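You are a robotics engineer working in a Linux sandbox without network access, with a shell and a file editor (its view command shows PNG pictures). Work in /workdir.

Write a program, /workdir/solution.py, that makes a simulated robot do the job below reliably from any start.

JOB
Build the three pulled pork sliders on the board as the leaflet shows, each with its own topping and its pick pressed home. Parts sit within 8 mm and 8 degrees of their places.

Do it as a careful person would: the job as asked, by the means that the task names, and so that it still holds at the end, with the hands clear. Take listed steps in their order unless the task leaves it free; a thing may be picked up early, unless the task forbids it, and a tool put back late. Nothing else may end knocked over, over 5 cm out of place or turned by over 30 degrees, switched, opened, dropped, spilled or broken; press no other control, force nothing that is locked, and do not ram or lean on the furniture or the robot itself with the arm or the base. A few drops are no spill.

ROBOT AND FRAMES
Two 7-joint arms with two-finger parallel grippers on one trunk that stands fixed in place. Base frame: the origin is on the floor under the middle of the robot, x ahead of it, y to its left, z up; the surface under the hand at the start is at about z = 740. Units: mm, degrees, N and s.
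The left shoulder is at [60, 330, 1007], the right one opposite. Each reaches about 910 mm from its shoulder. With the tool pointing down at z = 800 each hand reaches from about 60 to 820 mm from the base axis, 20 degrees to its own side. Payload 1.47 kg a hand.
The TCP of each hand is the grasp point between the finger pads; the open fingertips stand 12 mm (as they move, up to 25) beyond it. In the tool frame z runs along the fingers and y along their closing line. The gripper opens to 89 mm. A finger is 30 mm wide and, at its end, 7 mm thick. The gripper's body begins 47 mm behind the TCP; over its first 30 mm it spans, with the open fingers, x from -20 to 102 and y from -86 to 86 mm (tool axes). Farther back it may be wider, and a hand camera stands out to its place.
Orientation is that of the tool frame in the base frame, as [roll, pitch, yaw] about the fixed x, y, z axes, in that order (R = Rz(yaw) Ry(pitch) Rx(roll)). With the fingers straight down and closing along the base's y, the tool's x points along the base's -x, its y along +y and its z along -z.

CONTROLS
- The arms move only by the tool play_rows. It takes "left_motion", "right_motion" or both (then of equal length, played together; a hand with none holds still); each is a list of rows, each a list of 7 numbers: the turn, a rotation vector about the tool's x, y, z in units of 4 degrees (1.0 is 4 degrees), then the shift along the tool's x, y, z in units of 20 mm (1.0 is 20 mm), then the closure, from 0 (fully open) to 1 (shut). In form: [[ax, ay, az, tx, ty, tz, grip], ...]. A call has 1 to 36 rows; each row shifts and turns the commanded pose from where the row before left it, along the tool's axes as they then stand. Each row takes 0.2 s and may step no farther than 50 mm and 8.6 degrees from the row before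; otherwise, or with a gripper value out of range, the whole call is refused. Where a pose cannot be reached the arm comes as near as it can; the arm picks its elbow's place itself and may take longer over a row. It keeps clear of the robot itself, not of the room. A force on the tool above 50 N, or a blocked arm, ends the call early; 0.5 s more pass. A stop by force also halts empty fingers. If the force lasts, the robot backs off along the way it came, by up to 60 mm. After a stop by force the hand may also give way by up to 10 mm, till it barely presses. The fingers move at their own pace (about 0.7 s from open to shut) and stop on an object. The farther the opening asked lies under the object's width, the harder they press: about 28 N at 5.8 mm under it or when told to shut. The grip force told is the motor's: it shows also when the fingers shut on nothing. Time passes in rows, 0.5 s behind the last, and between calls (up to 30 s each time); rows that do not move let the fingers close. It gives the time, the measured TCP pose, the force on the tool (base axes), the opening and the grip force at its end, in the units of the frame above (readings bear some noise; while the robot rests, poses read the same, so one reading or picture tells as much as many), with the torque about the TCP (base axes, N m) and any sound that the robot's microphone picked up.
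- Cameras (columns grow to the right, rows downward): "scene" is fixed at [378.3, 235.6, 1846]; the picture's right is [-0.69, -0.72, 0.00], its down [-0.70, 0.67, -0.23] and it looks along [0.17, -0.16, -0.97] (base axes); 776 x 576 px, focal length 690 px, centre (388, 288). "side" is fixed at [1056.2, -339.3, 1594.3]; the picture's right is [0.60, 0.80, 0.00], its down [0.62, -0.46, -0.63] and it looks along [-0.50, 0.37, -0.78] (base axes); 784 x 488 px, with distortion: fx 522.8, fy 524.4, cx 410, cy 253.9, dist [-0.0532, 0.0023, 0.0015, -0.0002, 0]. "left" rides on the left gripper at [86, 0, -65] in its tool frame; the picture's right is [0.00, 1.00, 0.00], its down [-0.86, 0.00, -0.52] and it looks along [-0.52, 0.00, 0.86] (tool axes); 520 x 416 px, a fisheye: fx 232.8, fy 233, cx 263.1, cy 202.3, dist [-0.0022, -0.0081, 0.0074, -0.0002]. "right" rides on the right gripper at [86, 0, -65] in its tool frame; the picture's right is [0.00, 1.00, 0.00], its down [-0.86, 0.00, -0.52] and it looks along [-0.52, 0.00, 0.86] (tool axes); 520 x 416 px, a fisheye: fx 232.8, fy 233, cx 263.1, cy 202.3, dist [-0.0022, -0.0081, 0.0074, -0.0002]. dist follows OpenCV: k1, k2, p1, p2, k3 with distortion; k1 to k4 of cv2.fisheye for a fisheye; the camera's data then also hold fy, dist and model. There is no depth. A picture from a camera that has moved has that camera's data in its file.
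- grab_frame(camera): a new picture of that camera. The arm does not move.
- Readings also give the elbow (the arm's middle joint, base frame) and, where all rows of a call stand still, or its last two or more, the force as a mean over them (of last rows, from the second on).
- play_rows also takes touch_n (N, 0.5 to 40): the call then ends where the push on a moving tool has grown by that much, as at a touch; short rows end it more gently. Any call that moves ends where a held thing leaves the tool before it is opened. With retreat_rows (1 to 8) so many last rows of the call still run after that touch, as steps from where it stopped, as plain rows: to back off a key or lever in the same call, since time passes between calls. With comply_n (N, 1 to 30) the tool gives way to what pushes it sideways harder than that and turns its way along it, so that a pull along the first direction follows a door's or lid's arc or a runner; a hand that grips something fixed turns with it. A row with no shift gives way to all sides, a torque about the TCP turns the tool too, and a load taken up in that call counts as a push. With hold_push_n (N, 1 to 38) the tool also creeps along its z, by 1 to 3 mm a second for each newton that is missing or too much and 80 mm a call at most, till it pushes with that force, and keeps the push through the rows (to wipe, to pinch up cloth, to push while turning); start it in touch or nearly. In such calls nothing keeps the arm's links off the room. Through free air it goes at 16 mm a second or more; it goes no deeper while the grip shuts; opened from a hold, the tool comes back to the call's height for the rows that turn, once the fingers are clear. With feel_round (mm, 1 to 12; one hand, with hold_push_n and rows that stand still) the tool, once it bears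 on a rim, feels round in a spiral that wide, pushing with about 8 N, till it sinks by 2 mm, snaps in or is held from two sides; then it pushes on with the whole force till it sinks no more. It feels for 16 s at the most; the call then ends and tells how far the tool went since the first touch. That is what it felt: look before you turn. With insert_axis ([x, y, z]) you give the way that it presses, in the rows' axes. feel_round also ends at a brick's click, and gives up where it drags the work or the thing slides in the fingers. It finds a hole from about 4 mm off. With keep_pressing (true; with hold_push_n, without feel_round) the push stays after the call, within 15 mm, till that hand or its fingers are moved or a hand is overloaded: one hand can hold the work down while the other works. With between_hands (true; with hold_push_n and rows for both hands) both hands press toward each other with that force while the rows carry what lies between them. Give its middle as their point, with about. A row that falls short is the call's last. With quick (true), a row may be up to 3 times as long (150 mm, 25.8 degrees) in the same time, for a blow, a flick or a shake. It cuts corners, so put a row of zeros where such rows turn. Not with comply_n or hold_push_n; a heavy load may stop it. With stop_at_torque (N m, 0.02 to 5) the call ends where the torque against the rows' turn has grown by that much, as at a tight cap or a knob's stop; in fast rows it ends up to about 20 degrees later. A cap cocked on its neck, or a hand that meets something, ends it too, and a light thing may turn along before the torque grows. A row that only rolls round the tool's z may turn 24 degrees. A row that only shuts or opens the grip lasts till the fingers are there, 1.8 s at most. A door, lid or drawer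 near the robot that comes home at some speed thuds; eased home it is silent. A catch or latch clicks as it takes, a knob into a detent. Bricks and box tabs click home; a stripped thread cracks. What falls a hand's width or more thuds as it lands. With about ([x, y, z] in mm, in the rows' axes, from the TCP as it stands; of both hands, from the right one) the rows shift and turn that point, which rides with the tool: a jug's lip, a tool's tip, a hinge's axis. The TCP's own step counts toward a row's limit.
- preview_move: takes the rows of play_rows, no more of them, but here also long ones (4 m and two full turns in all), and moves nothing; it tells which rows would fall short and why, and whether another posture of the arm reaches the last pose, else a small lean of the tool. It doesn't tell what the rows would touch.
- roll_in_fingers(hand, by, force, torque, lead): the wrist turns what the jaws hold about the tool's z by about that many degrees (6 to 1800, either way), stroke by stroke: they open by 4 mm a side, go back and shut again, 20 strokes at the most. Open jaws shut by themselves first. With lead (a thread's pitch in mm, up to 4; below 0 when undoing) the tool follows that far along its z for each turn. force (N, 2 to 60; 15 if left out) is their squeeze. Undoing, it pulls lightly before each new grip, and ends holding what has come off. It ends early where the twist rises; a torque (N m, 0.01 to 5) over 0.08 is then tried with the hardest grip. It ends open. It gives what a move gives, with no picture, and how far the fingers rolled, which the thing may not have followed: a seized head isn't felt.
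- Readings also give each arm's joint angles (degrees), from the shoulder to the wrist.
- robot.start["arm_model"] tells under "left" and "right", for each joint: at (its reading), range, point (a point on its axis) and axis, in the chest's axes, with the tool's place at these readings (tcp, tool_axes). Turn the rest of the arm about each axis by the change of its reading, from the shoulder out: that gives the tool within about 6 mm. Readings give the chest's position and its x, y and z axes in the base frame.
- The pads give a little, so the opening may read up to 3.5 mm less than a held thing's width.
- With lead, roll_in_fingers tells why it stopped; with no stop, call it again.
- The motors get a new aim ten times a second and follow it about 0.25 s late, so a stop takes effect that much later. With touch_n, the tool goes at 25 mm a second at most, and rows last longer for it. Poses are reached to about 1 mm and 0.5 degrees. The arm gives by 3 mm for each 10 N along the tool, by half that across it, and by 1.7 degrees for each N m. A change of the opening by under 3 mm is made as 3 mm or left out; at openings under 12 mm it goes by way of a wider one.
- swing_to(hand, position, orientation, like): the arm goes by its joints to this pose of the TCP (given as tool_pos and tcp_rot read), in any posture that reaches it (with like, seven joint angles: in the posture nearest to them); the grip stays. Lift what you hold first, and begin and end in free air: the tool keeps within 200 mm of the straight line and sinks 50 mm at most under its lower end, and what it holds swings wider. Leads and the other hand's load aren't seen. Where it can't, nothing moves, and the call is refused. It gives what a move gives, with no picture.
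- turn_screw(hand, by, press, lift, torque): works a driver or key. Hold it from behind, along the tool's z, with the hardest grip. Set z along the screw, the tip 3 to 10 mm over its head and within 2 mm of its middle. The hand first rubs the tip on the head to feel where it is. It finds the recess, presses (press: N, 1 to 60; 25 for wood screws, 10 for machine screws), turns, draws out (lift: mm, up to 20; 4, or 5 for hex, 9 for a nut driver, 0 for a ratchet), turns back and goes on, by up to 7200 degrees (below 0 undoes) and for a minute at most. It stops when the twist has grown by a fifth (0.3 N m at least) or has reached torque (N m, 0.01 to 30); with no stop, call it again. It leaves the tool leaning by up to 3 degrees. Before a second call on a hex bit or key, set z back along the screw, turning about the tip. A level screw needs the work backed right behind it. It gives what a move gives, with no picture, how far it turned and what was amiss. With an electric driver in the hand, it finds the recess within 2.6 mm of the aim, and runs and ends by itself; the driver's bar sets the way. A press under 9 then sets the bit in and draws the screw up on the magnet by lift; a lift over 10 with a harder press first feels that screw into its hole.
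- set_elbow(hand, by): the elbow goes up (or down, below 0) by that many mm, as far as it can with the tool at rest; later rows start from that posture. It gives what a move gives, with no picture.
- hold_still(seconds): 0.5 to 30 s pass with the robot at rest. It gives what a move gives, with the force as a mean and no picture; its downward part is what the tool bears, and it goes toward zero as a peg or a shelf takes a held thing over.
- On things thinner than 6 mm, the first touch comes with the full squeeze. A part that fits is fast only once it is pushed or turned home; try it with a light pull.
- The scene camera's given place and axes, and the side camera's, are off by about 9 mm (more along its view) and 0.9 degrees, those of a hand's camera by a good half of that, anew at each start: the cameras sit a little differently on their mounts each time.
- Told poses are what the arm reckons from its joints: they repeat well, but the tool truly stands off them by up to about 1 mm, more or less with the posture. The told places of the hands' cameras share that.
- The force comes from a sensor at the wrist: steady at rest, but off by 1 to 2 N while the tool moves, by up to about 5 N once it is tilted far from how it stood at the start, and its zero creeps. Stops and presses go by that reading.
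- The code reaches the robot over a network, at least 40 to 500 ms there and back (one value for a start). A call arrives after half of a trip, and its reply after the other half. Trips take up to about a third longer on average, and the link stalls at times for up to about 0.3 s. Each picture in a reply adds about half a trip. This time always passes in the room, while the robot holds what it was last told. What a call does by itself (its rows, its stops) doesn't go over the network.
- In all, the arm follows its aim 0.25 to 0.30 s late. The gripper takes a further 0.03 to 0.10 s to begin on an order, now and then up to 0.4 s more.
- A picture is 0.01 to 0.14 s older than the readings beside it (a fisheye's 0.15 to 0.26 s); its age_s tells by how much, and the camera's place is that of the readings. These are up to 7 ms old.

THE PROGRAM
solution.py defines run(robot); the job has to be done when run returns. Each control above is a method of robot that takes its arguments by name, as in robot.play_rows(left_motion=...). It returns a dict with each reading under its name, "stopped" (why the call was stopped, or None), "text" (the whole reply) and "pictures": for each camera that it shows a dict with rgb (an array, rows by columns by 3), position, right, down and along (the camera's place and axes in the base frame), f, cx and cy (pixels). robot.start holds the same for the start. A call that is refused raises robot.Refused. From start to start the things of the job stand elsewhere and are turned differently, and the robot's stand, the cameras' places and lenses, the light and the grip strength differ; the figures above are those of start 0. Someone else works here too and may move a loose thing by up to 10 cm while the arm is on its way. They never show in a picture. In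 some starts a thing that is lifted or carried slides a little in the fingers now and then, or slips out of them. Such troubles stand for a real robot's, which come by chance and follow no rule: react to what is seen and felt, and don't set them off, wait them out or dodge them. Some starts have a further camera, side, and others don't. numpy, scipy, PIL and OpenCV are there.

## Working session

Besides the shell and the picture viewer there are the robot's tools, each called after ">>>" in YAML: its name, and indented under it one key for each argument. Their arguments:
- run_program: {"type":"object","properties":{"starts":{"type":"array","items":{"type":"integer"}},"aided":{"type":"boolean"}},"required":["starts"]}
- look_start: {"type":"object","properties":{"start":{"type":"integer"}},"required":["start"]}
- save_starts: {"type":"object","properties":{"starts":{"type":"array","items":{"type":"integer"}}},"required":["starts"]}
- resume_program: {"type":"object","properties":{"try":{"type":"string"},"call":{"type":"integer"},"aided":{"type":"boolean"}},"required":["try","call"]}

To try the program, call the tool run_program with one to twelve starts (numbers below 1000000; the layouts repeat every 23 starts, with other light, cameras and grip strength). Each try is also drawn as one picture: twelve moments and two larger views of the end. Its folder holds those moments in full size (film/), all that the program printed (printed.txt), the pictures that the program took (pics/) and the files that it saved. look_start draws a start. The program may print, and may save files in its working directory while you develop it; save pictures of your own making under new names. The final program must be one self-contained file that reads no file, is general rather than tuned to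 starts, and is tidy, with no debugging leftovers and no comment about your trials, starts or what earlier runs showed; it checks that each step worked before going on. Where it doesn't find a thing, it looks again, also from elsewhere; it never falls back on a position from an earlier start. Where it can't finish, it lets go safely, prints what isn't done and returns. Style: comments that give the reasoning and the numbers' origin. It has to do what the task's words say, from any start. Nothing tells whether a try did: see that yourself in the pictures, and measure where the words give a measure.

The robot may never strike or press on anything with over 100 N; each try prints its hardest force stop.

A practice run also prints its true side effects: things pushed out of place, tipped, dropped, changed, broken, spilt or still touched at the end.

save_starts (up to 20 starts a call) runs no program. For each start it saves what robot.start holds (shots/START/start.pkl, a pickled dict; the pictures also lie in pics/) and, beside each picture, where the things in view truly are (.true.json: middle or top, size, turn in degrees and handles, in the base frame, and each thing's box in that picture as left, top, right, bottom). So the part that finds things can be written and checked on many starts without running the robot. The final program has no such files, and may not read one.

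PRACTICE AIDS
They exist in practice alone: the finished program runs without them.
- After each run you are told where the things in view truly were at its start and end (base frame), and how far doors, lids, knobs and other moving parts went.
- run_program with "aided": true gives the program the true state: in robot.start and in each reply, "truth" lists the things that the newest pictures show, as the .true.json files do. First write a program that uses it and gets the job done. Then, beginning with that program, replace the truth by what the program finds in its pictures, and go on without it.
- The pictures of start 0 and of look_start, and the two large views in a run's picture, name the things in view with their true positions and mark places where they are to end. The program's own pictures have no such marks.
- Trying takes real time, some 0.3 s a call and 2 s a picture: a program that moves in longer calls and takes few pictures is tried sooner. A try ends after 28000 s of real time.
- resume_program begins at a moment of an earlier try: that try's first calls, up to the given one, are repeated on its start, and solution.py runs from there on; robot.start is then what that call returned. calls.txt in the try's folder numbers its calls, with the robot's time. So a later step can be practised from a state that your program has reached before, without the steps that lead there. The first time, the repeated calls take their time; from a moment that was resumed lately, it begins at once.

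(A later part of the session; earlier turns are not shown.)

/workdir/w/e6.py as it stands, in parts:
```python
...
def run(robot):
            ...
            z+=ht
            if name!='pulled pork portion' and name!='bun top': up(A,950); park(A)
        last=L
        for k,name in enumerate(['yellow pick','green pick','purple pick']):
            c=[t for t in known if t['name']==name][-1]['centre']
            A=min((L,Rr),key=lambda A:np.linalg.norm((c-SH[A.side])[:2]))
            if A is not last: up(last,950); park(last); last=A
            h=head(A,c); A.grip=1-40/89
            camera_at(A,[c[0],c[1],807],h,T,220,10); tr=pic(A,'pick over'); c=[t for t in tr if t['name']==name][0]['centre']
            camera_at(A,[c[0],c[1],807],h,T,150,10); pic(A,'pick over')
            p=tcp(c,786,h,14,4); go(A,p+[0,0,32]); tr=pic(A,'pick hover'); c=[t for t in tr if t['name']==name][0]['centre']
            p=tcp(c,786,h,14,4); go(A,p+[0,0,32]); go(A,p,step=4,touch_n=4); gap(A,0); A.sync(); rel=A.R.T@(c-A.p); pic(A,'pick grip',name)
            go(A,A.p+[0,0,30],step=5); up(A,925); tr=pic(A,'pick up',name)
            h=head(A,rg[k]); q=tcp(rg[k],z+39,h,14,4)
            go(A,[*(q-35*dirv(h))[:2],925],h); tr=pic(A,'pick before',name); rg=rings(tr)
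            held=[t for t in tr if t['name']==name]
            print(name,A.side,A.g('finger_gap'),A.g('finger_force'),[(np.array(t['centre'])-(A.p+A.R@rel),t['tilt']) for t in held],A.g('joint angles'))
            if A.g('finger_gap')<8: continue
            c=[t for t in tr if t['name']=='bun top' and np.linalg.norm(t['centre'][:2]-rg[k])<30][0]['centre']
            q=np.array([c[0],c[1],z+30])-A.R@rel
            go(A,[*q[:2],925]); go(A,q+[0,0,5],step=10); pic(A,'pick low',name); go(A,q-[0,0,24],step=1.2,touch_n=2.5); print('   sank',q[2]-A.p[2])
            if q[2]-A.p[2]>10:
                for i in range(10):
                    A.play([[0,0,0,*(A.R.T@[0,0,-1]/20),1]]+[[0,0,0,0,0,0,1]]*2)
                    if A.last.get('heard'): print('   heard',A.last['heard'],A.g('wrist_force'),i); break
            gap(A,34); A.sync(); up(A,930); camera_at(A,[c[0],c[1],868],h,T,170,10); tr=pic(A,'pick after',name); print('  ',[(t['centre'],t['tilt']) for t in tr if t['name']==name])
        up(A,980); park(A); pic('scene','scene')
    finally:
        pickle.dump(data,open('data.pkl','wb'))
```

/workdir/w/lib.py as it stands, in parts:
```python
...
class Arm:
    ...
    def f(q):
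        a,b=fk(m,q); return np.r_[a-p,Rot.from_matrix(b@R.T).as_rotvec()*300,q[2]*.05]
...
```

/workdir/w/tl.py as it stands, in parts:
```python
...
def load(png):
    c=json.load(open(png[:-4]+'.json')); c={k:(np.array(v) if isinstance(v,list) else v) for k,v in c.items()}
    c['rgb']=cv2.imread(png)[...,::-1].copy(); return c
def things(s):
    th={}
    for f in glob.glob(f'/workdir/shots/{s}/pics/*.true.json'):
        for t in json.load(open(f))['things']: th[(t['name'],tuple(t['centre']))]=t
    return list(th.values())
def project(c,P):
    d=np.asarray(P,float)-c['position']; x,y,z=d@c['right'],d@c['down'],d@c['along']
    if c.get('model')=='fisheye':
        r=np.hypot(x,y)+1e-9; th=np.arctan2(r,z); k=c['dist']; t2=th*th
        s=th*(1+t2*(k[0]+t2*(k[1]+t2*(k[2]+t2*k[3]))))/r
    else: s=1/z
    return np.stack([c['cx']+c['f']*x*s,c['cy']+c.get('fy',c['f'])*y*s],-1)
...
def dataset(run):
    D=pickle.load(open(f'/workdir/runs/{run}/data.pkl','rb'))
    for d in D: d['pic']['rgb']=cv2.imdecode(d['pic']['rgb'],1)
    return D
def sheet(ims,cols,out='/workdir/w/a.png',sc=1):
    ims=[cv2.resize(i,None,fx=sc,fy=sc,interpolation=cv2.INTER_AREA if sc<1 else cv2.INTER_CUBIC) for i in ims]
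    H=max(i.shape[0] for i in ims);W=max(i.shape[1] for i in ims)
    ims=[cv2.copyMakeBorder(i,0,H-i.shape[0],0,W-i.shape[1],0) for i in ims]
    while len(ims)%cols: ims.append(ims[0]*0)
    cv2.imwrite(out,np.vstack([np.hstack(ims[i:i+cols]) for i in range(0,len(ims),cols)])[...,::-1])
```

View /workdir/w/a.png

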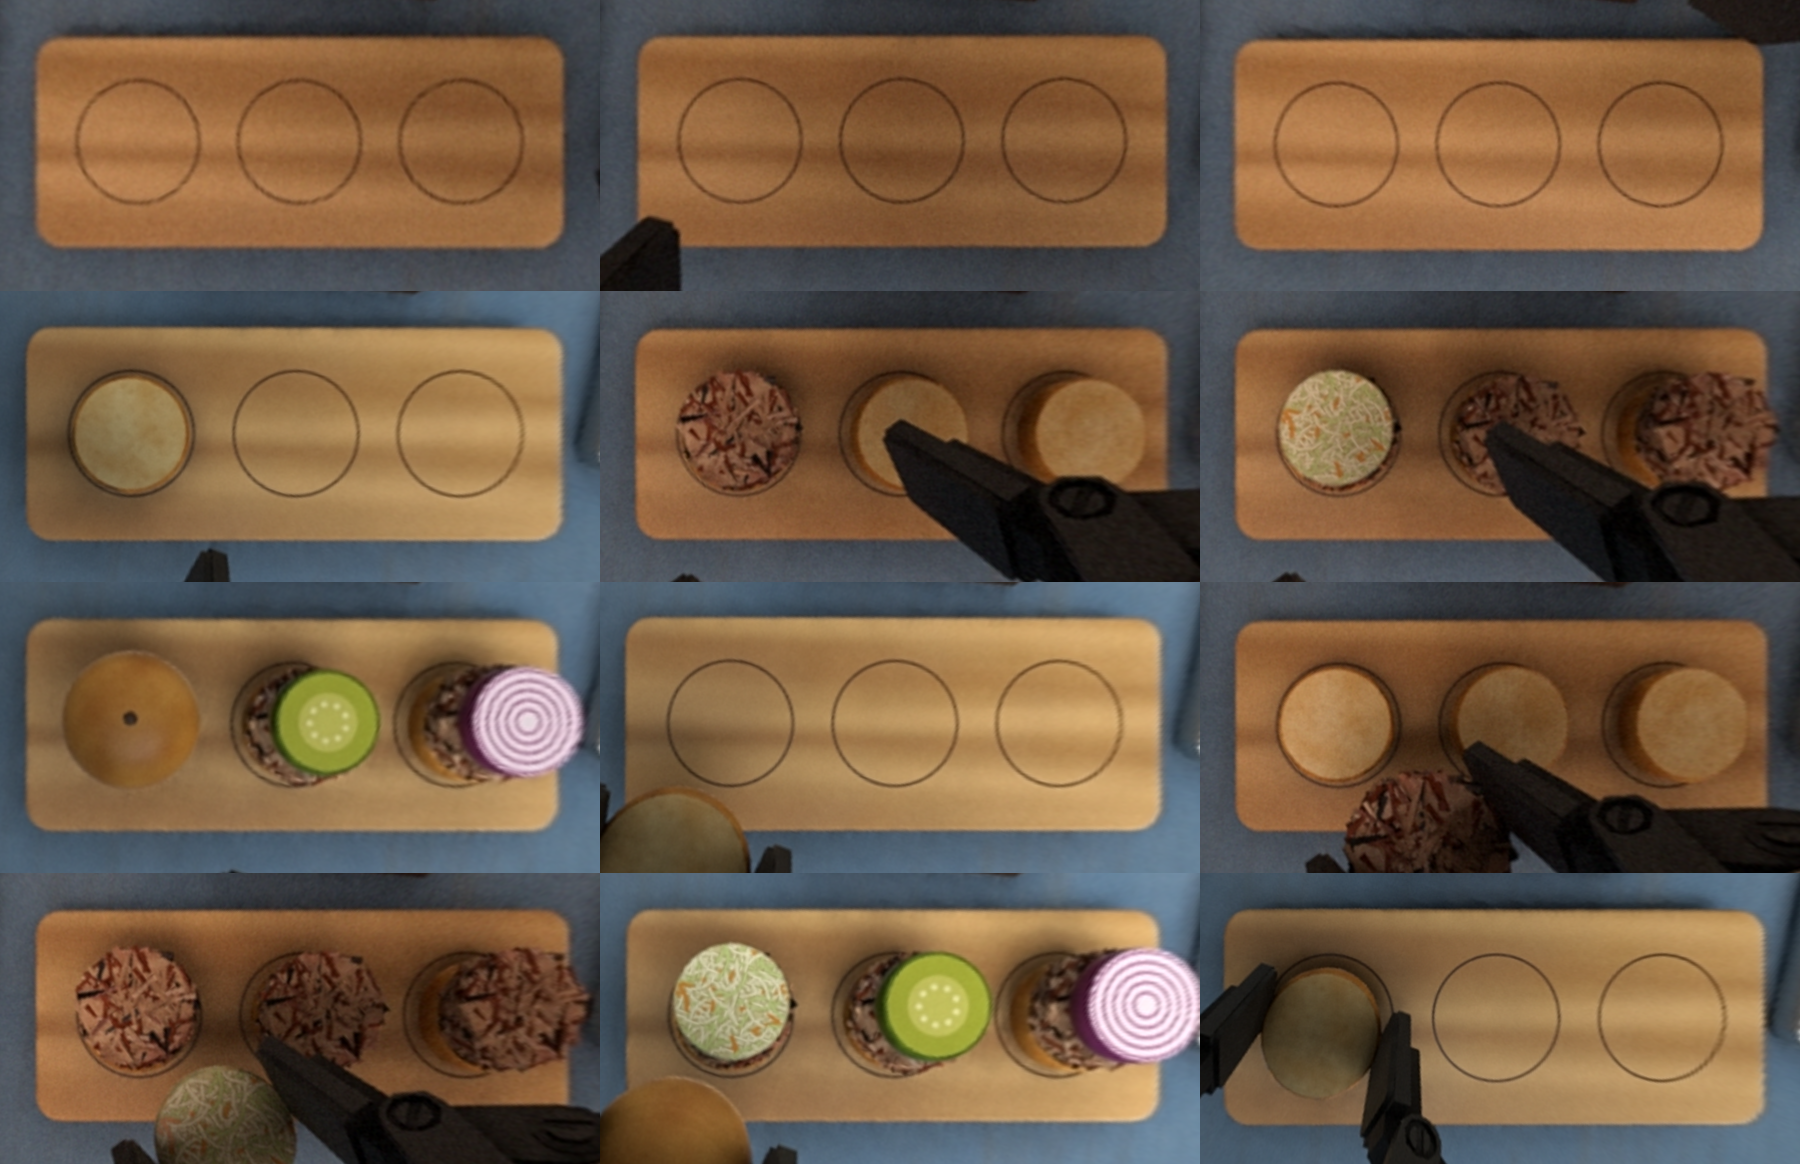

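```bash
cd /workdir; cat > w/vis.py <<'EOF'
import cv2
import numpy as np
from scipy.optimize import least_squares
from scipy.spatial.transform import Rotation

TABLE_Z = 740.0
TRAY_Z = 744.0
BOARD_Z = 758.0
BOARD_HALF = np.array([145.0, 58.0])
RING_RADIUS, RING_PITCH = 34.0, 88.0
WOOD = (0.44, 0.56)
UP = np.array([0.0, 0.0, 1.0])
AREA = (250, 900, -680, 720)


def unit(degrees):
    a = np.radians(degrees)
    return np.stack([np.cos(a), np.sin(a), np.zeros_like(a)], -1)


class View:
    def __init__(self, picture, mount=np.zeros(6), hidden=None):
        self.picture = picture
        self.set_mount(mount)
        rgb = cv2.GaussianBlur(picture["rgb"].astype(np.float32), (0, 0), 0.6)
        r, g, b = np.log(rgb + 6).transpose(2, 0, 1)
        colour = np.dstack([(r + g + b) / 3, r - g, g - b])
        seen = rgb.max(2) > 14
        pixels = colour[::4, ::4][rgb[::4, ::4].mean(2) > 24]
        warmth = pixels[:, 1] + pixels[:, 2]
        table = np.median(pixels[warmth < np.percentile(warmth, 12)], 0)
        for _ in range(4):
            table = np.median(pixels[np.linalg.norm(pixels[:, 1:] - table[1:], axis=1) < 0.08], 0)
        self.colour = colour - table
        self.colour[~seen] = np.nan

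    def set_mount(self, mount):
        told = np.array([self.picture[k] for k in ("right", "down", "along")], float)
        self.position = np.array(self.picture["position"], float) + mount[:3] @ told
        self.axes = Rotation.from_rotvec(mount[3:], degrees=True).as_matrix() @ told

    def project(self, points):
        p = self.picture
        x, y, z = np.moveaxis((points - self.position) @ self.axes.T, -1, 0)
        if p.get("model") == "fisheye":
            r = np.hypot(x, y) + 1e-9
            angle = np.arctan2(r, z)
            scale = angle * np.polyval([*p["dist"][3::-1], 1], angle ** 2) / r
        else:
            scale = 1 / np.maximum(z, 1e-3)
        return np.stack([p["cx"] + p["f"] * x * scale, p["cy"] + p.get("fy", p["f"]) * y * scale], -1)

    def sample(self, points):
        pixels = self.project(points).astype(np.float32)
        flat = pixels.reshape(-1, pixels.shape[-2], 2)
        return cv2.remap(self.colour, flat, None, cv2.INTER_LINEAR, borderValue=(np.nan,) * 3).reshape(*pixels.shape[:-1], 3)

    def onto(self, points, z):
        ray = points - self.position
        return self.position + ray * ((z - self.position[2]) / ray[..., 2])[..., None]


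def likeness(colour, hue, spread=(0.08, 0.13)):
    return np.nan_to_num(np.exp(-0.5 * (((colour[..., 1:] - hue) / spread) ** 2).sum(-1)))


def plane(area, z, step):
    x, y = np.meshgrid(np.arange(area[0], area[1], step), np.arange(area[2], area[3], step), indexing="ij")
    return np.dstack([x, y, np.full(x.shape, z)])


def spot_board(view):
    step = 5
    grid = plane(AREA, BOARD_Z, step)
    colour = view.sample(grid)
    wood = likeness(colour, WOOD, (0.12, 0.2)).astype(np.float32)
    offsets = plane((-170, 171, -170, 171), 0, step)
    best = (0, None)
    for yaw in range(0, 180, 4):
        beyond = (np.abs(offsets @ unit(np.array([yaw, yaw + 90])).T) - BOARD_HALF).max(-1)
        inner, outer = beyond < 0, (beyond > 0) & (beyond < 20)
        score = cv2.filter2D(wood, -1, (inner / inner.sum() - outer / outer.sum()).astype(np.float32), borderType=cv2.BORDER_CONSTANT)
        at = np.unravel_index(score.argmax(), score.shape)
        if score[at] > best[0]:
            best = (score[at], np.array([*grid[at][:2], yaw]))
    return best


def ring_centres(board, pitch=None):
    return np.array([*board[:2], BOARD_Z]) + np.outer([-1, 0, 1], unit(board[2])) * (pitch or RING_PITCH)


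def peak(score, offsets):
    """Per row: sub-sample place and height of the highest inner value."""
    score = np.nan_to_num(score, nan=-9)
    i = score[:, 1:-1].argmax(1) + 1
    a, b, c = (score[np.arange(len(i)), i + k] for k in (-1, 0, 1))
    good = (b >= a) & (b >= c) & (np.minimum(a, c) > -9)
    shift = 0.5 * (a - c) / np.minimum(a - 2 * b + c, -1e-9)
    return offsets[i] + np.clip(shift, -1, 1) * (offsets[1] - offsets[0]), np.where(good, b, 0)


def profiles(view, points, normals, offsets):
    side = np.cross(normals, UP)
    lines = points[:, None] + offsets[:, None] * normals[:, None]
    return np.mean([view.sample(lines + k * side[:, None]) for k in (-1.2, -0.4, 0.4, 1.2)], 0)


def ring_points(view, board, reach):
    normals = np.tile(unit(np.arange(0, 360, 7.5)), (3, 1))
    ring = np.repeat(np.arange(3), len(normals) // 3)
    points = ring_centres(board)[ring] + RING_RADIUS * normals
    offsets = np.arange(-reach - 2, reach + 2.1, 0.5)
    light = profiles(view, points, normals, offsets)[..., 0]
    at, depth = peak((light[:, :-8] + light[:, 8:]) / 2 - light[:, 4:-4], offsets[4:-4])
    keep = depth > 0.05
    return (points + at[:, None] * normals)[keep], ring[keep]


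def board_outline(view, board):
    points, normals = [], []
    for turn, (out, length) in zip(range(0, 360, 90), [BOARD_HALF, BOARD_HALF[::-1]] * 2):
        normal, along = unit(board[2] + turn), unit(board[2] + turn + 90)
        edge = np.array([*board[:2], BOARD_Z]) + out * normal
        if (view.position - edge) @ normal > 0:
            edge[2] = TABLE_Z
        for s in np.linspace(16 - length, length - 16, 24):
            points.append(edge + s * along)
            normals.append(normal)
    return np.array(points), np.array(normals)


def fit_board(view, board):
    for reach in (16, 6, 3):
        points, normals = board_outline(view, board)
        offsets = np.arange(-reach - 3, reach + 3.1, 0.5)
        colour = profiles(view, points, normals, offsets)
        warmth = colour[..., 1] + colour[..., 2]
        at, drop = peak(warmth[:, 3:-9] - warmth[:, 9:-3], offsets[6:-6])
        drop = drop * (np.interp(0,[0],[1]))
        rows = np.arange(len(at))
        i = np.rint((at - offsets[0]) / 0.5).astype(int)
        keep = (drop > 0.3) & (likeness(colour[rows, i + 6], (0, 0), (0.15, 0.2)) > 0.4)
        if keep.sum() < 20:
            return None
        arms = points - [*board[:2], 0]
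        design = np.c_[normals[:, :2], np.radians(np.cross(arms, normals)[:, 2]), np.ones(len(at))][keep]
        fit = least_squares(lambda d: np.r_[design @ d - at[keep], d * [0.02, 0.02, 0.02, 0.3]], np.zeros(4), loss="cauchy", f_scale=reach / 6)
        board = board + fit.x[:3]
    return board, fit.x[3], (np.abs(fit.fun[:-4]) < 1.2).sum()


def calibrate(views, board, free=False):
    mount = np.zeros(6)
    seen = []
    for view in views:
        own = fit_board(view, board)[0]
        points, ring = ring_points(view, own, 4)
        seen.append(((points - view.position) @ view.axes.T, ring))

    def misses(p):
        out = [p[:3] / 1.0, p[3:6] / 0.1]
        centres = ring_centres(p[6:9], p[10] if free else None)
        for view, (rays, ring) in zip(views, seen):
            view.set_mount(p[:6])
            points = view.onto(view.position + rays @ view.axes, BOARD_Z + (p[11] if free else 0))
            out.append((np.linalg.norm((points - centres[ring])[:, :2], axis=1) - p[9]) / 0.5)
        out[0] = out[0] / 3; out[1] = out[1] / 3.5
        return np.concatenate(out)

    fit = least_squares(misses, [*mount, *board, RING_RADIUS, RING_PITCH, 0], loss="soft_l1")
    return fit.x, np.median(np.abs(fit.fun)) * 0.5, len(fit.fun)
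EOF
cat > w/t1.py <<'EOF'
import sys; sys.path.insert(0,'/workdir/w')
from tl import load,things,dataset,sheet
from vis import *
import time,pickle
np.set_printoptions(precision=2,suppress=True,linewidth=200)
for s in range(23):
    b=[t for t in things(s) if t['name']=='slider board'][0]
    v=View(load(f'/workdir/shots/{s}/pics/000_scene.png')); t=time.time(); sc,p=spot_board(v)
    print(s,'%.2f'%sc,p[:2]-b['centre'][:2],(p[2]-b['yaw']+90)%180-90,'%.2fs'%(time.time()-t))
M={}
for r in ('009_start2','009_start4','009_start8','009_start10'):
    D=dataset(r); b=[t for t in D[0]['truth'] if t['name']=='slider board'][0]
    for cam in ('left','right'):
        V=[View(d['pic']) for d in D if d['tag']=='cal' and d['cam']==cam]
        p=spot_board(V[0])[1]; p=fit_board(V[0],p)[0]
        for free in (True,False):
            for v in V: v.set_mount(np.zeros(6))
            x,res,n=calibrate(V,p,free); print(r,cam,x[:6],'board err',x[6:8]-b['centre'][:2],'%.1f'%((x[8]-b['yaw']+90)%180-90),x[9:],'res %.2f'%res,n)
        M[r,cam]=x[:6]
        print('     outline',[np.r_[(f:=fit_board(v,x[6:9]))[0]-x[6:9],f[1],f[2]] for v in V])
pickle.dump(M,open('/workdir/w/M.pkl','wb'))
EOF
python3 w/t1.py
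```

```text
0 0.87 [ 6. -6.] 1.0 0.54s
1 0.65 [-18. -14.] 0.0 0.53s
2 0.91 [  9. -10.] 0.0 0.52s
3 0.86 [-1. 13.] -1.0 0.51s
4 0.88 [-10.  -8.] 1.0 0.51s
5 0.88 [-4. -4.] 2.0 0.52s
6 0.92 [23. 10.] 1.0 0.55s
7 0.45 [-52. -29.] -3.0 0.54s
8 0.73 [15. -5.] -3.0 0.53s
9 0.86 [  9. -17.] 1.0 0.54s
10 0.89 [-18.  18.] 0.0 0.56s
11 0.88 [-17.  -2.] -2.0 0.54s
12 0.89 [ -4. -11.] 0.0 0.51s
13 0.89 [8. 5.] -2.0 0.55s
14 0.78 [  1. -10.] 0.0 0.51s
15 0.51 [  2. -17.] -1.0 0.51s
16 0.83 [-20.   2.] -2.0 0.51s
17 0.79 [ 11. -10.] 0.0 0.51s
18 0.90 [-5. -3.] 0.0 0.51s
19 0.88 [-20.   0.] -1.0 0.51s
20 0.89 [ -1. -15.] -1.0 0.50s
21 0.57 [16. -4.] -1.0 0.51s
22 0.88 [  8. -12.] 1.0 0.51s
009_start2 left [ 6.14 -1.49  4.49  0.12 -0.09 -0.08] board err [ 1.16 -1.04] -0.1 [33.34 87.99  0.82] res 0.10 726
009_start2 left [ 6.1  -1.31  5.29  0.09 -0.08 -0.29] board err [ 1.15 -1.04] -0.3 [33.34 88.    0.  ] res 0.12 726
     outline [array([-0.14,  0.01, -0.02, -0.16, 96.  ]), array([-0.18,  0.44, -0.04, -0.5 , 96.  ]), array([-0.08,  0.45, -0.02, -0.75, 90.  ]), array([-0.3 , -0.17,  0.01, -0.5 , 95.  ]), array([ 0.3 ,  0.48,  0.  , -0.36, 96.  ])]
009_start2 right [ 1.3   1.98  2.68 -0.07  0.13  0.39] board err [ 0.96 -0.78] 0.4 [33.33 87.93  0.54] res 0.09 726
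009_start2 right [ 1.36  2.15  3.05 -0.1   0.12  0.64] board err [ 0.96 -0.79] 0.7 [33.36 88.    0.  ] res 0.09 726
     outline [array([-0.08,  0.02, -0.1 ,  0.05, 95.  ]), array([-0.27, -0.04, -0.04, -0.39, 95.  ]), array([ 0.07, -0.32,  0.04, -0.59, 89.  ]), array([-0.03, -0.13, -0.12, -0.39, 95.  ]), array([ 0.94, -0.52, -0.04,  0.25, 76.  ])]
009_start4 left [-1.19 -1.3   2.19  0.47  0.04  0.83] board err [-0.75  0.03] 1.7 [33.26 87.72  2.56] res 0.15 726
009_start4 left [-0.63 -1.03  3.9   0.42 -0.04  2.84] board err [-0.78 -0.02] 3.8 [33.37 88.    0.  ] res 0.17 726
     outline [array([-0.25,  0.08, -0.02, -0.13, 96.  ]), array([-0.68,  0.04, -0.05, -0.44, 96.  ]), array([-0.82, -0.68, -0.21,  0.04, 64.  ]), array([-0.01, -0.21, -0.05, -0.47, 96.  ]), array([ 0.13, -0.13, -0.  , -0.39, 96.  ])]
009_start4 right [ 1.39  2.33 -9.29  0.33  0.5  -0.23] board err [ 1.03 -0.75] 0.6 [33.71 88.9   1.6 ] res 0.17 680
009_start4 right [ 0.78  2.14 -5.18  0.32  0.5  -1.51] board err [ 1.06 -0.74] -0.7 [33.38 88.    0.  ] res 0.19 680
     outline [array([-0.04, -0.36, -0.16,  0.07, 96.  ]), array([-0.72,  0.01, -0.09, -0.56, 94.  ]), array([-1.83, -0.61,  0.17, -0.36, 67.  ]), array([-0.57, -0.52, -0.09, -0.5 , 93.  ]), array([-0.72, -0.61, -0.08, -0.28, 82.  ])]Traceback (most recent call last):
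  File "/workdir/w/t1.py", line 18, in <module>
    x,res,n=calibrate(V,p,free); print(r,cam,x[:6],'board err',x[6:8]-b['centre'][:2],'%.1f'%((x[8]-b['yaw']+90)%180-90),x[9:],'res %.2f'%res,n)
            ~~~~~~~~~^^^^^^^^^^
  File "/workdir/w/vis.py", line 157, in calibrate
    own = fit_board(view, board)[0]
          ~~~~~~~~~~~~~~~~~~~~~~^^^
TypeError: 'NoneType' object is not subscriptable
```

```bash
cd /workdir; sed -i 's/RING_RADIUS, RING_PITCH = 34.0, 88.0/RING_RADIUS, RING_PITCH = 33.3, 88.0/' w/vis.py; cat > w/v2.py <<'EOF'
import sys; sys.path.insert(0,'/workdir/w')
from tl import load,things,dataset,sheet,project
from vis import *
import pickle
M=pickle.load(open('/workdir/w/M.pkl','rb')) if 0 else {}
ims=[]
for r in ('009_start2','009_start10','009_start4'):
  D=dataset(r); n=0; done=set()
  for d in D:
    if d['tag'] not in('over','hover','after'): continue
    v=View(d['pic'])
    ts=[t for t in d['truth'] if 40<t['size'][0]<60]
    if not ts: continue
    t=min(ts,key=lambda t:np.linalg.norm(t['centre'][:2]-v.position[:2])-t['centre'][2]*.3)
    if (t['name'],d['tag']) in done: continue
    done.add((t['name'],d['tag']))
    c=t['centre']; g=plane((c[0]-45,c[0]+45,c[1]-45,c[1]+45),t['foot_top_z'][1],0.5)
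    ims.append((r,t['name'],d['tag'],cv2.remap(d['pic']['rgb'],v.project(g).astype(np.float32),None,cv2.INTER_CUBIC)))
ims.sort(key=lambda x:(x[1],x[0]))
sheet([i[3] for i in ims],9)
EOF
python3 w/v2.py
```

```text
(no output)
```

View /workdir/w/a.png

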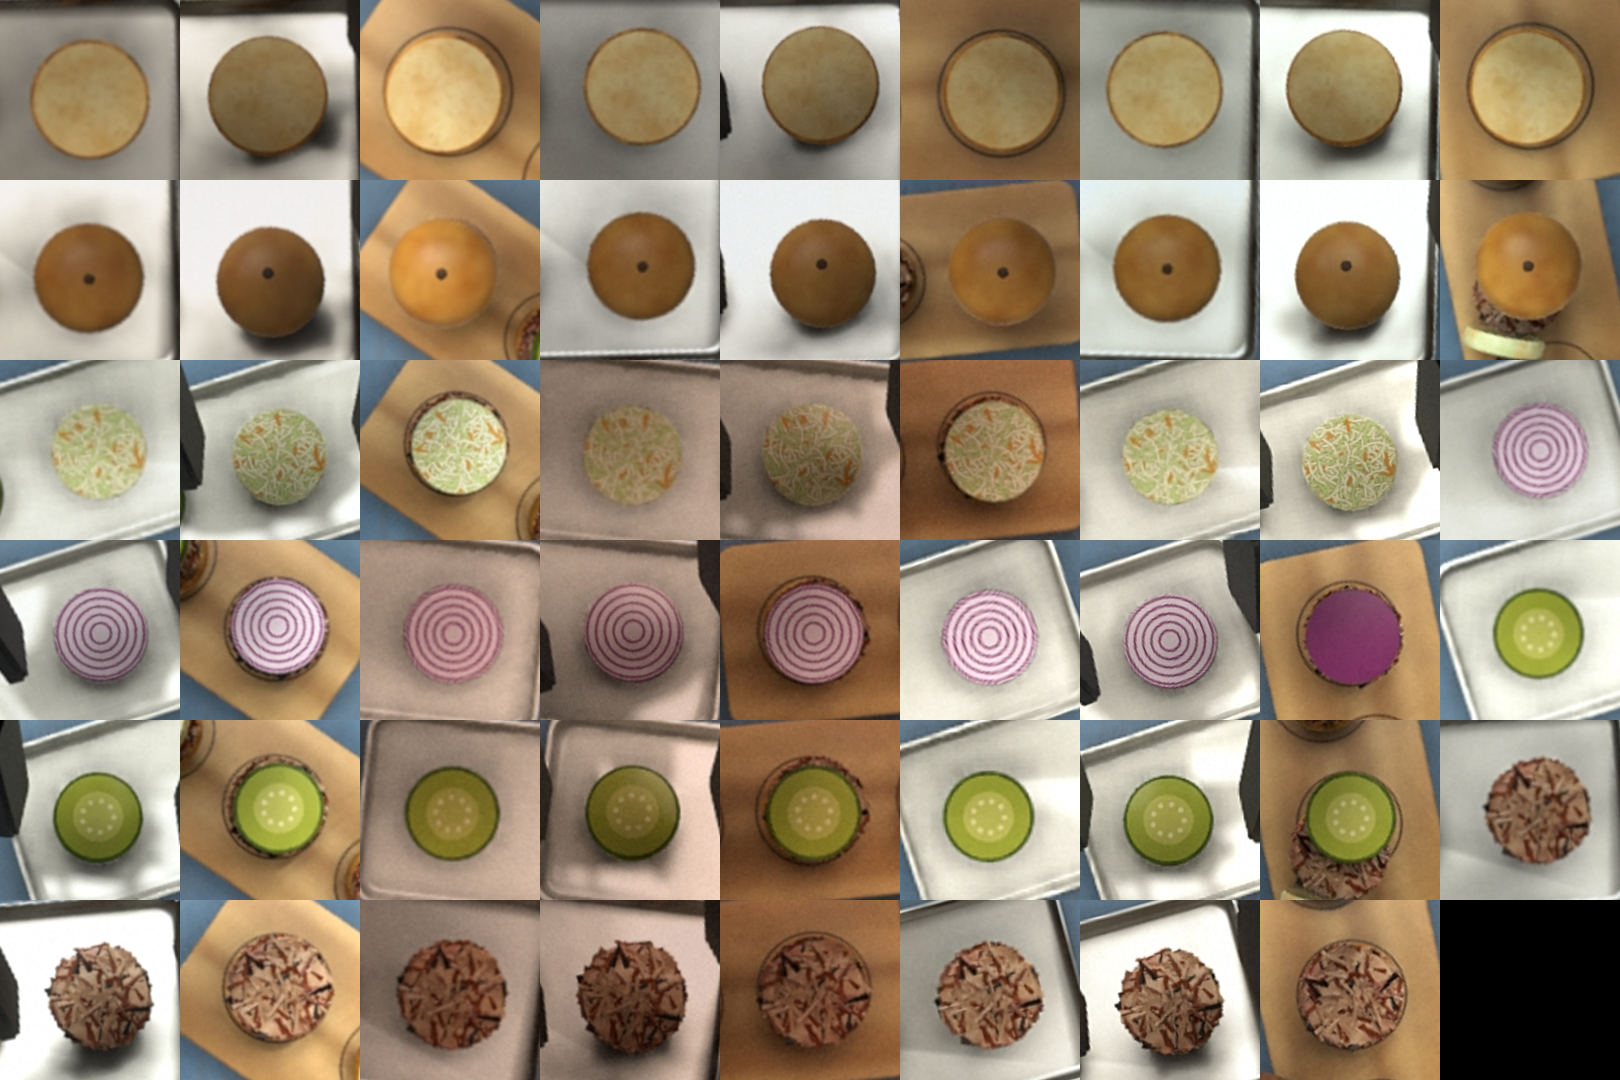

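```bash
cd /workdir; cat >> w/vis.py <<'EOF'


from collections import namedtuple
Part = namedtuple("Part", "name radius height squeeze hue outline")
BOTTOM = Part("bun bottom", 29, 16, 51.0, (0.36, 0.54), ((27.5, 16),))
PORK = Part("pulled pork portion", 27, 18, 51.4, (0.51, 0.43), ((26.5, 0), (26.5, 16)))
COLESLAW = Part("coleslaw portion", 25, 10, 46.2, (0.23, 0.43), ((24.5, 0), (24.5, 10)))
PICKLE = Part("pickle slice", 24, 10, 42.0, (0.22, 0.84), ((23, 10),))
ONION = Part("onion slice", 25, 10, 47.0, (0.36, 0.08), ((24.5, 10),))
TOP = Part("bun top", 29, 27, 51.0, (0.58, 0.86), ((29, 2), (29, 8), (26.5, 15), (19, 22), (8, 26.5)))
HEAD = ((6, 46), (7, 50), (7, 55), (5.5, 60))
YELLOW = Part("yellow pick", 7, 60, 0, (0.39, 1.4), HEAD)
GREEN = Part("green pick", 7, 60, 0, (-0.35, 0.72), HEAD)
PURPLE = Part("purple pick", 7, 60, 0, (0.60, -0.50), HEAD)
PARTS = [BOTTOM, PORK, COLESLAW, PICKLE, ONION, TOP, YELLOW, GREEN, PURPLE]
Fix = namedtuple("Fix", "foot swell support hue")
NORMALS = unit(np.arange(0, 360, 7.5))


def outline(view, part, foot):
    z = foot[2] + part.outline[-1][1]
    circles = np.array([view.onto(foot + h * UP + r * NORMALS, z) for r, h in part.outline])
    widest = (circles * NORMALS).sum(-1).argmax(0)
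    return circles[widest, np.arange(len(NORMALS))]


def measure(view, part, foot, reach, dbg=False):
    foot = np.array(foot, float)
    band = min(3.0, part.radius / 4)
    n = int(round(band / 0.5))
    for reach in (reach, 2):
        points = outline(view, part, foot)
        middle = points.mean(0)
        core = view.sample(middle + np.linspace(0.25, 0.8 if reach == 2 else 0.6, 10)[:, None, None] * (points - middle)).reshape(-1, 3)
        core = core[np.isfinite(core[:, 0])]
        if len(core) < 200:
            return None
        typical = np.median(core, 0)
        core = core[np.linalg.norm(core[:, 1:] - typical[1:], axis=1) < 0.4]
        if len(core) < 100:
            return None
        spread = np.cov(core.T) + np.diag([0.15, 0.025, 0.035]) ** 2
        offsets = np.arange(-1.5 * reach - 3 - band, 1.5 * reach + 3.1 + band, 0.5)
        change = profiles(view, points, NORMALS, offsets) - core.mean(0)
        strange = np.log(3 + np.einsum("...i,ij,...j", change, np.linalg.inv(spread), change))
        strange = np.minimum(strange, np.log(60))
        kernel = np.r_[-np.linspace(0.5, 1.5, n), 0, np.linspace(1.5, 0.5, n)] / n
        edge = cv2.filter2D(np.nan_to_num(strange, nan=np.log(3)), -1, kernel[None])[:, n:-n]
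        edge[np.isnan(strange).any(1)] = 0
        offsets = offsets[n:-n]
        design = np.c_[NORMALS[:, :2], np.ones(len(NORMALS))]
        span = np.arange(-reach, reach + 0.1, 1.0)
        trials = np.stack(np.meshgrid(span, span, np.arange(-2, 2.1, 1.0) * part.radius / 25), -1).reshape(-1, 3)
        index = np.rint((trials @ design.T - offsets[0]) / 0.5).astype(int)
        best = trials[np.minimum(edge, 1.2)[np.arange(len(NORMALS)), index].sum(1).argmax()]
        near = np.abs(offsets - (design @ best)[:, None]) <= 2.6
        at, height = peak(np.where(near, edge, np.nan), offsets)
        keep = height > 0.25
        if keep.sum() < 10:
            return None
        fit = least_squares(lambda d: np.r_[(design @ d - at)[keep], 0.2 * (d - best)], best, loss="cauchy", f_scale=0.7)
        scale = (view.position[2] - foot[2] - np.mean([h for r, h in part.outline])) / (view.position[2] - middle[2])
        foot[:2] += fit.x[:2] * scale
    support = (np.abs(fit.fun[:-3]) < 1.5).sum() / len(NORMALS)
    return Fix(foot, fit.x[2], support, typical[1:])
EOF
cat > w/t2.py <<'EOF'
import sys; sys.path.insert(0,'/workdir/w')
from tl import load,things,dataset,sheet
from vis import *
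import time,pickle
np.set_printoptions(precision=2,suppress=True,linewidth=200)
rng=np.random.default_rng(0); P={p.name:p for p in PARTS}; out={}
for r in ('009_start2','009_start10','009_start4','009_start8'):
    D=dataset(r); b=[t for t in D[0]['truth'] if t['name']=='slider board'][0]; M={}
    for cam in ('left','right'):
        V=[View(d['pic']) for d in D if d['tag']=='cal' and d['cam']==cam]
        p=np.array([*b['centre'][:2],b['yaw']]); V=[v for v in V if fit_board(v,p)]
        try: x=calibrate(V,p)[0]; x[5]*=0; M[cam]=x[:6]
        except Exception as e: M[cam]=np.zeros(6)
    for i,d in enumerate(D):
        if d['cam']=='scene' or d['tag'] not in('over','hover','after','before','pick over','pick hover','pick grip','pick after','pick before'): continue
        v=View(d['pic'],M[d['cam']])
        for t in d['truth']:
            if t['name'] not in P or t['tilt']>5: continue
            c=np.array([*t['centre'][:2],t['foot_top_z'][0]]); dd=c+[0,0,t['size'][2]]-v.position
            if np.hypot(*dd[:2])>-dd[2]*0.45: continue
            if any(u is not t and np.hypot(*(np.subtract(u['centre'],c)[:2]))<30 and u['centre'][2]>t['centre'][2] and u['size'][0]>20 for u in d['truth']): continue
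            p=P[t['name']]; e=np.r_[rng.uniform(-1,1,2)*p.radius/5,0]; t0=time.time()
            f=measure(v,p,c+e,int(max(3,p.radius/3.5))); dt=time.time()-t0
            held=dd[2]>-125 and d['tag'].endswith(('before','grip'))
            key=(p.name,'held' if held else d['tag'].split()[-1],c[2]>750 and not held)
            if f is None: print('none',r,i,key); continue
            e=(f.foot-c); ee=v.axes[:2]@e
            out.setdefault(key,[]).append([*ee,f.swell,f.support,*f.hue])
            if np.linalg.norm(e)>3: print(r,i,key,ee,f.swell,f.support)
print(dt)
for k in sorted(out): v=np.array(out[k]); print(k,len(v),'mean',v.mean(0),'sd',v.std(0),'minsup %.2f'%v[:,3].min())
EOF
python3 w/t2.py
```

```text
009_start10 25 ('bun bottom', 'hover', np.False_) [-1.9   2.42] -0.0713111279331793 1.0
009_start10 37 ('pulled pork portion', 'before', True) [10.    1.38] 0.1287400571932912 0.375
009_start10 42 ('pulled pork portion', 'before', True) [-7.8   3.78] 0.6095846121490875 0.3958333333333333
009_start10 53 ('coleslaw portion', 'before', True) [-2.89 -1.64] 0.6271860522467234 0.4375
009_start10 73 ('bun top', 'hover', np.False_) [-1.63  2.53] -0.6757026613149657 1.0
009_start10 89 ('purple pick', 'over', np.False_) [-3.78  1.71] -1.101716821727251 1.0
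009_start4 32 ('bun bottom', 'before', True) [-8.47  7.73] 2.479414337133736 0.2708333333333333
009_start4 45 ('bun bottom', 'before', True) [-7.  -0.9] -2.8203827121664276 0.2916666666666667
none 009_start4 56 ('pulled pork portion', 'before', True)
009_start4 58 ('pulled pork portion', 'after', True) [-8.01 -0.06] -0.09286232526206492 0.5
009_start4 60 ('pulled pork portion', 'over', True) [-1.33  2.79] 1.3957754859090574 0.4791666666666667
009_start4 62 ('pulled pork portion', 'before', True) [-5.75  0.88] -1.8055780626107527 0.4375
009_start4 64 ('pulled pork portion', 'over', True) [-3.63  5.57] 2.375559660896962 0.5
009_start4 66 ('pulled pork portion', 'before', True) [4.   5.35] -3.026508124267527 0.6041666666666666
009_start4 73 ('pulled pork portion', 'before', True) [8.45 2.08] -1.6893855927499708 0.20833333333333334
009_start4 88 ('bun top', 'over', np.False_) [3.36 1.05] -1.2013806744968063 1.0
009_start4 101 ('bun top', 'hover', np.False_) [1.57 2.87] -0.5076039865762502 0.8541666666666666
009_start4 105 ('bun top', 'over', np.False_) [3.27 0.59] -1.1286020310149827 1.0
0.013312578201293945
('bun bottom', 'after', True) 17 mean [ 0.32  0.58 -0.56  0.96  0.36  0.54] sd [1.07 0.83 0.23 0.09 0.01 0.02] minsup 0.73
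('bun bottom', 'before', np.False_) 21 mean [ 0.39 -0.29 -0.11  0.99  0.38  0.56] sd [0.48 0.31 0.14 0.02 0.01 0.01] minsup 0.92
('bun bottom', 'before', True) 22 mean [-0.16  0.66 -0.45  0.9   0.35  0.5 ] sd [2.51 1.71 0.92 0.22 0.02 0.07] minsup 0.27
('bun bottom', 'held', False) 9 mean [-0.01  0.69 -1.84  0.91  0.39  0.58] sd [1.29 0.69 0.22 0.07 0.01 0.02] minsup 0.79
('bun bottom', 'hover', np.False_) 34 mean [ 0.27  0.09 -0.14  0.99  0.38  0.56] sd [0.97 0.79 0.22 0.02 0.01 0.02] minsup 0.92
('bun bottom', 'hover', True) 4 mean [ 1.31 -0.22 -0.67  0.99  0.35  0.51] sd [0.26 0.33 0.03 0.01 0.   0.  ] minsup 0.98
('bun bottom', 'over', np.False_) 44 mean [ 0.36 -0.07 -0.    0.99  0.37  0.56] sd [1.02 0.52 0.26 0.02 0.01 0.02] minsup 0.92
('bun bottom', 'over', True) 6 mean [ 0.55  0.51 -0.58  0.95  0.34  0.51] sd [0.54 0.2  0.27 0.06 0.01 0.01] minsup 0.88
('bun top', 'after', True) 14 mean [ 0.45  0.27 -0.46  0.94  0.57  0.88] sd [0.68 0.95 0.71 0.13 0.01 0.02] minsup 0.56
('bun top', 'before', True) 15 mean [-0.04  0.58 -0.69  0.92  0.57  0.88] sd [1.12 1.07 0.41 0.15 0.02 0.02] minsup 0.46
('bun top', 'grip', True) 1 mean [ 1.32  1.27 -0.62  0.71  0.58  0.9 ] sd [0. 0. 0. 0. 0. 0.] minsup 0.71
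('bun top', 'held', False) 13 mean [ 0.43  0.33 -2.06  0.82  0.6   0.89] sd [1.02 1.12 0.26 0.08 0.01 0.01] minsup 0.62
('bun top', 'hover', np.False_) 22 mean [ 0.56  0.82 -0.59  0.99  0.58  0.83] sd [1.29 1.14 0.16 0.03 0.01 0.05] minsup 0.85
('bun top', 'hover', True) 3 mean [ 0.44  0.28 -0.05  0.89  0.58  0.89] sd [0.18 0.09 0.06 0.08 0.01 0.  ] minsup 0.81
('bun top', 'over', np.False_) 20 mean [ 1.11  0.7  -1.09  1.    0.58  0.85] sd [1.23 0.84 0.08 0.02 0.01 0.02] minsup 0.92
('bun top', 'over', True) 8 mean [ 0.19  0.29 -0.3   0.94  0.59  0.89] sd [0.44 0.25 0.27 0.07 0.01 0.01] minsup 0.81
('coleslaw portion', 'after', True) 4 mean [-0.59  0.11  0.01  0.89  0.23  0.39] sd [0.48 0.74 0.08 0.18 0.   0.05] minsup 0.58
('coleslaw portion', 'before', True) 4 mean [-1.08 -0.02  0.19  0.86  0.22  0.4 ] sd [1.23 1.2  0.26 0.24 0.02 0.04] minsup 0.44
('coleslaw portion', 'held', False) 4 mean [ 0.78 -0.45 -0.56  0.93  0.23  0.43] sd [0.96 0.78 0.29 0.02 0.   0.02] minsup 0.92
('coleslaw portion', 'hover', np.False_) 4 mean [ 0.12 -0.72 -0.02  0.98  0.23  0.44] sd [0.58 0.66 0.12 0.02 0.   0.  ] minsup 0.96
('coleslaw portion', 'over', np.False_) 4 mean [ 0.04 -0.03  0.03  1.    0.23  0.43] sd [0.38 0.6  0.08 0.   0.   0.01] minsup 1.00
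('green pick', 'after', True) 1 mean [ 0.59 -0.83 -1.22  1.   -0.34  0.72] sd [0. 0. 0. 0. 0. 0.] minsup 1.00
('green pick', 'grip', np.False_) 5 mean [ 0.07  0.39 -1.08  1.   -0.38  0.73] sd [0.8  0.54 0.09 0.   0.06 0.04] minsup 1.00
('green pick', 'hover', np.False_) 8 mean [ 0.53  0.34 -1.02  1.   -0.35  0.71] sd [0.69 0.54 0.14 0.   0.08 0.06] minsup 1.00
('green pick', 'over', np.False_) 16 mean [ 0.35  0.35 -1.13  1.   -0.38  0.74] sd [0.74 0.58 0.09 0.   0.03 0.02] minsup 1.00
('onion slice', 'after', True) 6 mean [ 0.03  0.21 -0.7   1.    0.36  0.07] sd [0.65 0.76 0.32 0.   0.01 0.01] minsup 1.00
('onion slice', 'before', True) 6 mean [-0.07  0.2  -0.62  0.97  0.36  0.08] sd [0.78 0.73 0.14 0.03 0.01 0.01] minsup 0.94
('onion slice', 'held', False) 4 mean [ 0.62 -0.85 -0.8   0.97  0.35  0.09] sd [1.06 0.92 0.05 0.02 0.   0.01] minsup 0.94
('onion slice', 'hover', np.False_) 4 mean [ 0.13 -0.18 -0.14  1.    0.36  0.08] sd [0.94 0.63 0.08 0.   0.   0.01] minsup 1.00
('onion slice', 'hover', True) 4 mean [ 0.05 -0.36 -0.87  0.9   0.33  0.1 ] sd [0.31 0.37 0.07 0.01 0.   0.01] minsup 0.88
('onion slice', 'over', np.False_) 9 mean [-0.01  0.02 -0.34  0.99  0.35  0.07] sd [0.62 0.59 0.32 0.03 0.02 0.01] minsup 0.92
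('onion slice', 'over', True) 5 mean [-0.22  0.02 -0.87  0.97  0.36  0.07] sd [0.34 0.12 0.04 0.02 0.02 0.01] minsup 0.94
('pickle slice', 'after', True) 6 mean [-0.47  0.   -0.79  0.98  0.21  0.82] sd [1.03 0.62 0.22 0.05 0.   0.15] minsup 0.88
('pickle slice', 'before', True) 4 mean [ 0.14 -0.52 -0.06  0.79  0.23  0.7 ] sd [1.51 1.   0.97 0.3  0.02 0.3 ] minsup 0.27
('pickle slice', 'held', False) 2 mean [ 0.05 -0.76 -0.5   0.67  0.21  0.83] sd [0.77 0.56 0.06 0.06 0.   0.03] minsup 0.60
('pickle slice', 'hover', np.False_) 3 mean [ 0.23  0.15 -1.41  1.    0.21  0.85] sd [0.39 0.48 0.09 0.   0.   0.01] minsup 1.00
('pickle slice', 'over', np.False_) 7 mean [-0.27 -0.   -1.53  1.    0.21  0.9 ] sd [0.37 0.56 0.17 0.01 0.   0.01] minsup 0.98
('pulled pork portion', 'after', True) 16 mean [-1.06  0.08  1.2   0.73  0.5   0.41] sd [2.   1.16 0.96 0.1  0.02 0.02] minsup 0.50
('pulled pork portion', 'before', True) 17 mean [0.24 0.69 0.25 0.66 0.46 0.39] sd [4.1  1.89 1.18 0.19 0.08 0.06] minsup 0.21
('pulled pork portion', 'held', False) 9 mean [ 0.49 -0.77 -0.01  0.54  0.51  0.42] sd [1.32 0.66 0.16 0.09 0.02 0.02] minsup 0.40
('pulled pork portion', 'hover', np.False_) 12 mean [ 0.17 -0.45  0.11  0.93  0.5   0.4 ] sd [0.61 0.56 0.17 0.04 0.01 0.02] minsup 0.85
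('pulled pork portion', 'over', np.False_) 19 mean [-0.25  0.17  0.25  0.93  0.51  0.42] sd [0.49 0.64 0.34 0.06 0.01 0.01] minsup 0.77
('pulled pork portion', 'over', True) 2 mean [-2.48  4.18  1.89  0.49  0.48  0.4 ] sd [1.15 1.39 0.49 0.01 0.   0.  ] minsup 0.48
('purple pick', 'grip', np.False_) 5 mean [-0.07  0.14 -1.03  1.    0.59 -0.47] sd [1.09 0.43 0.09 0.   0.02 0.03] minsup 1.00
('purple pick', 'held', np.False_) 1 mean [ 0.39 -0.31 -0.51  0.85  0.57 -0.39] sd [0. 0. 0. 0. 0. 0.] minsup 0.85
('purple pick', 'hover', np.False_) 7 mean [ 0.09  0.08 -1.03  1.    0.6  -0.48] sd [1.02 0.52 0.13 0.   0.01 0.02] minsup 1.00
('purple pick', 'over', np.False_) 14 mean [-0.01  0.57 -1.03  1.    0.59 -0.48] sd [1.36 0.92 0.1  0.   0.01 0.02] minsup 1.00
('yellow pick', 'grip', np.False_) 6 mean [ 0.    0.55 -0.74  1.    0.39  1.45] sd [0.83 0.82 0.19 0.   0.01 0.09] minsup 1.00
('yellow pick', 'held', np.False_) 4 mean [ 0.45  0.21 -0.55  0.93  0.39  1.22] sd [0.44 0.53 0.29 0.07 0.01 0.06] minsup 0.83
('yellow pick', 'hover', np.False_) 10 mean [ 0.29  0.39 -0.71  0.99  0.39  1.41] sd [0.68 0.82 0.24 0.02 0.01 0.09] minsup 0.94
('yellow pick', 'over', np.False_) 19 mean [ 0.24  0.48 -0.77  1.    0.38  1.45] sd [0.8  0.9  0.18 0.   0.01 0.06] minsup 1.00
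```

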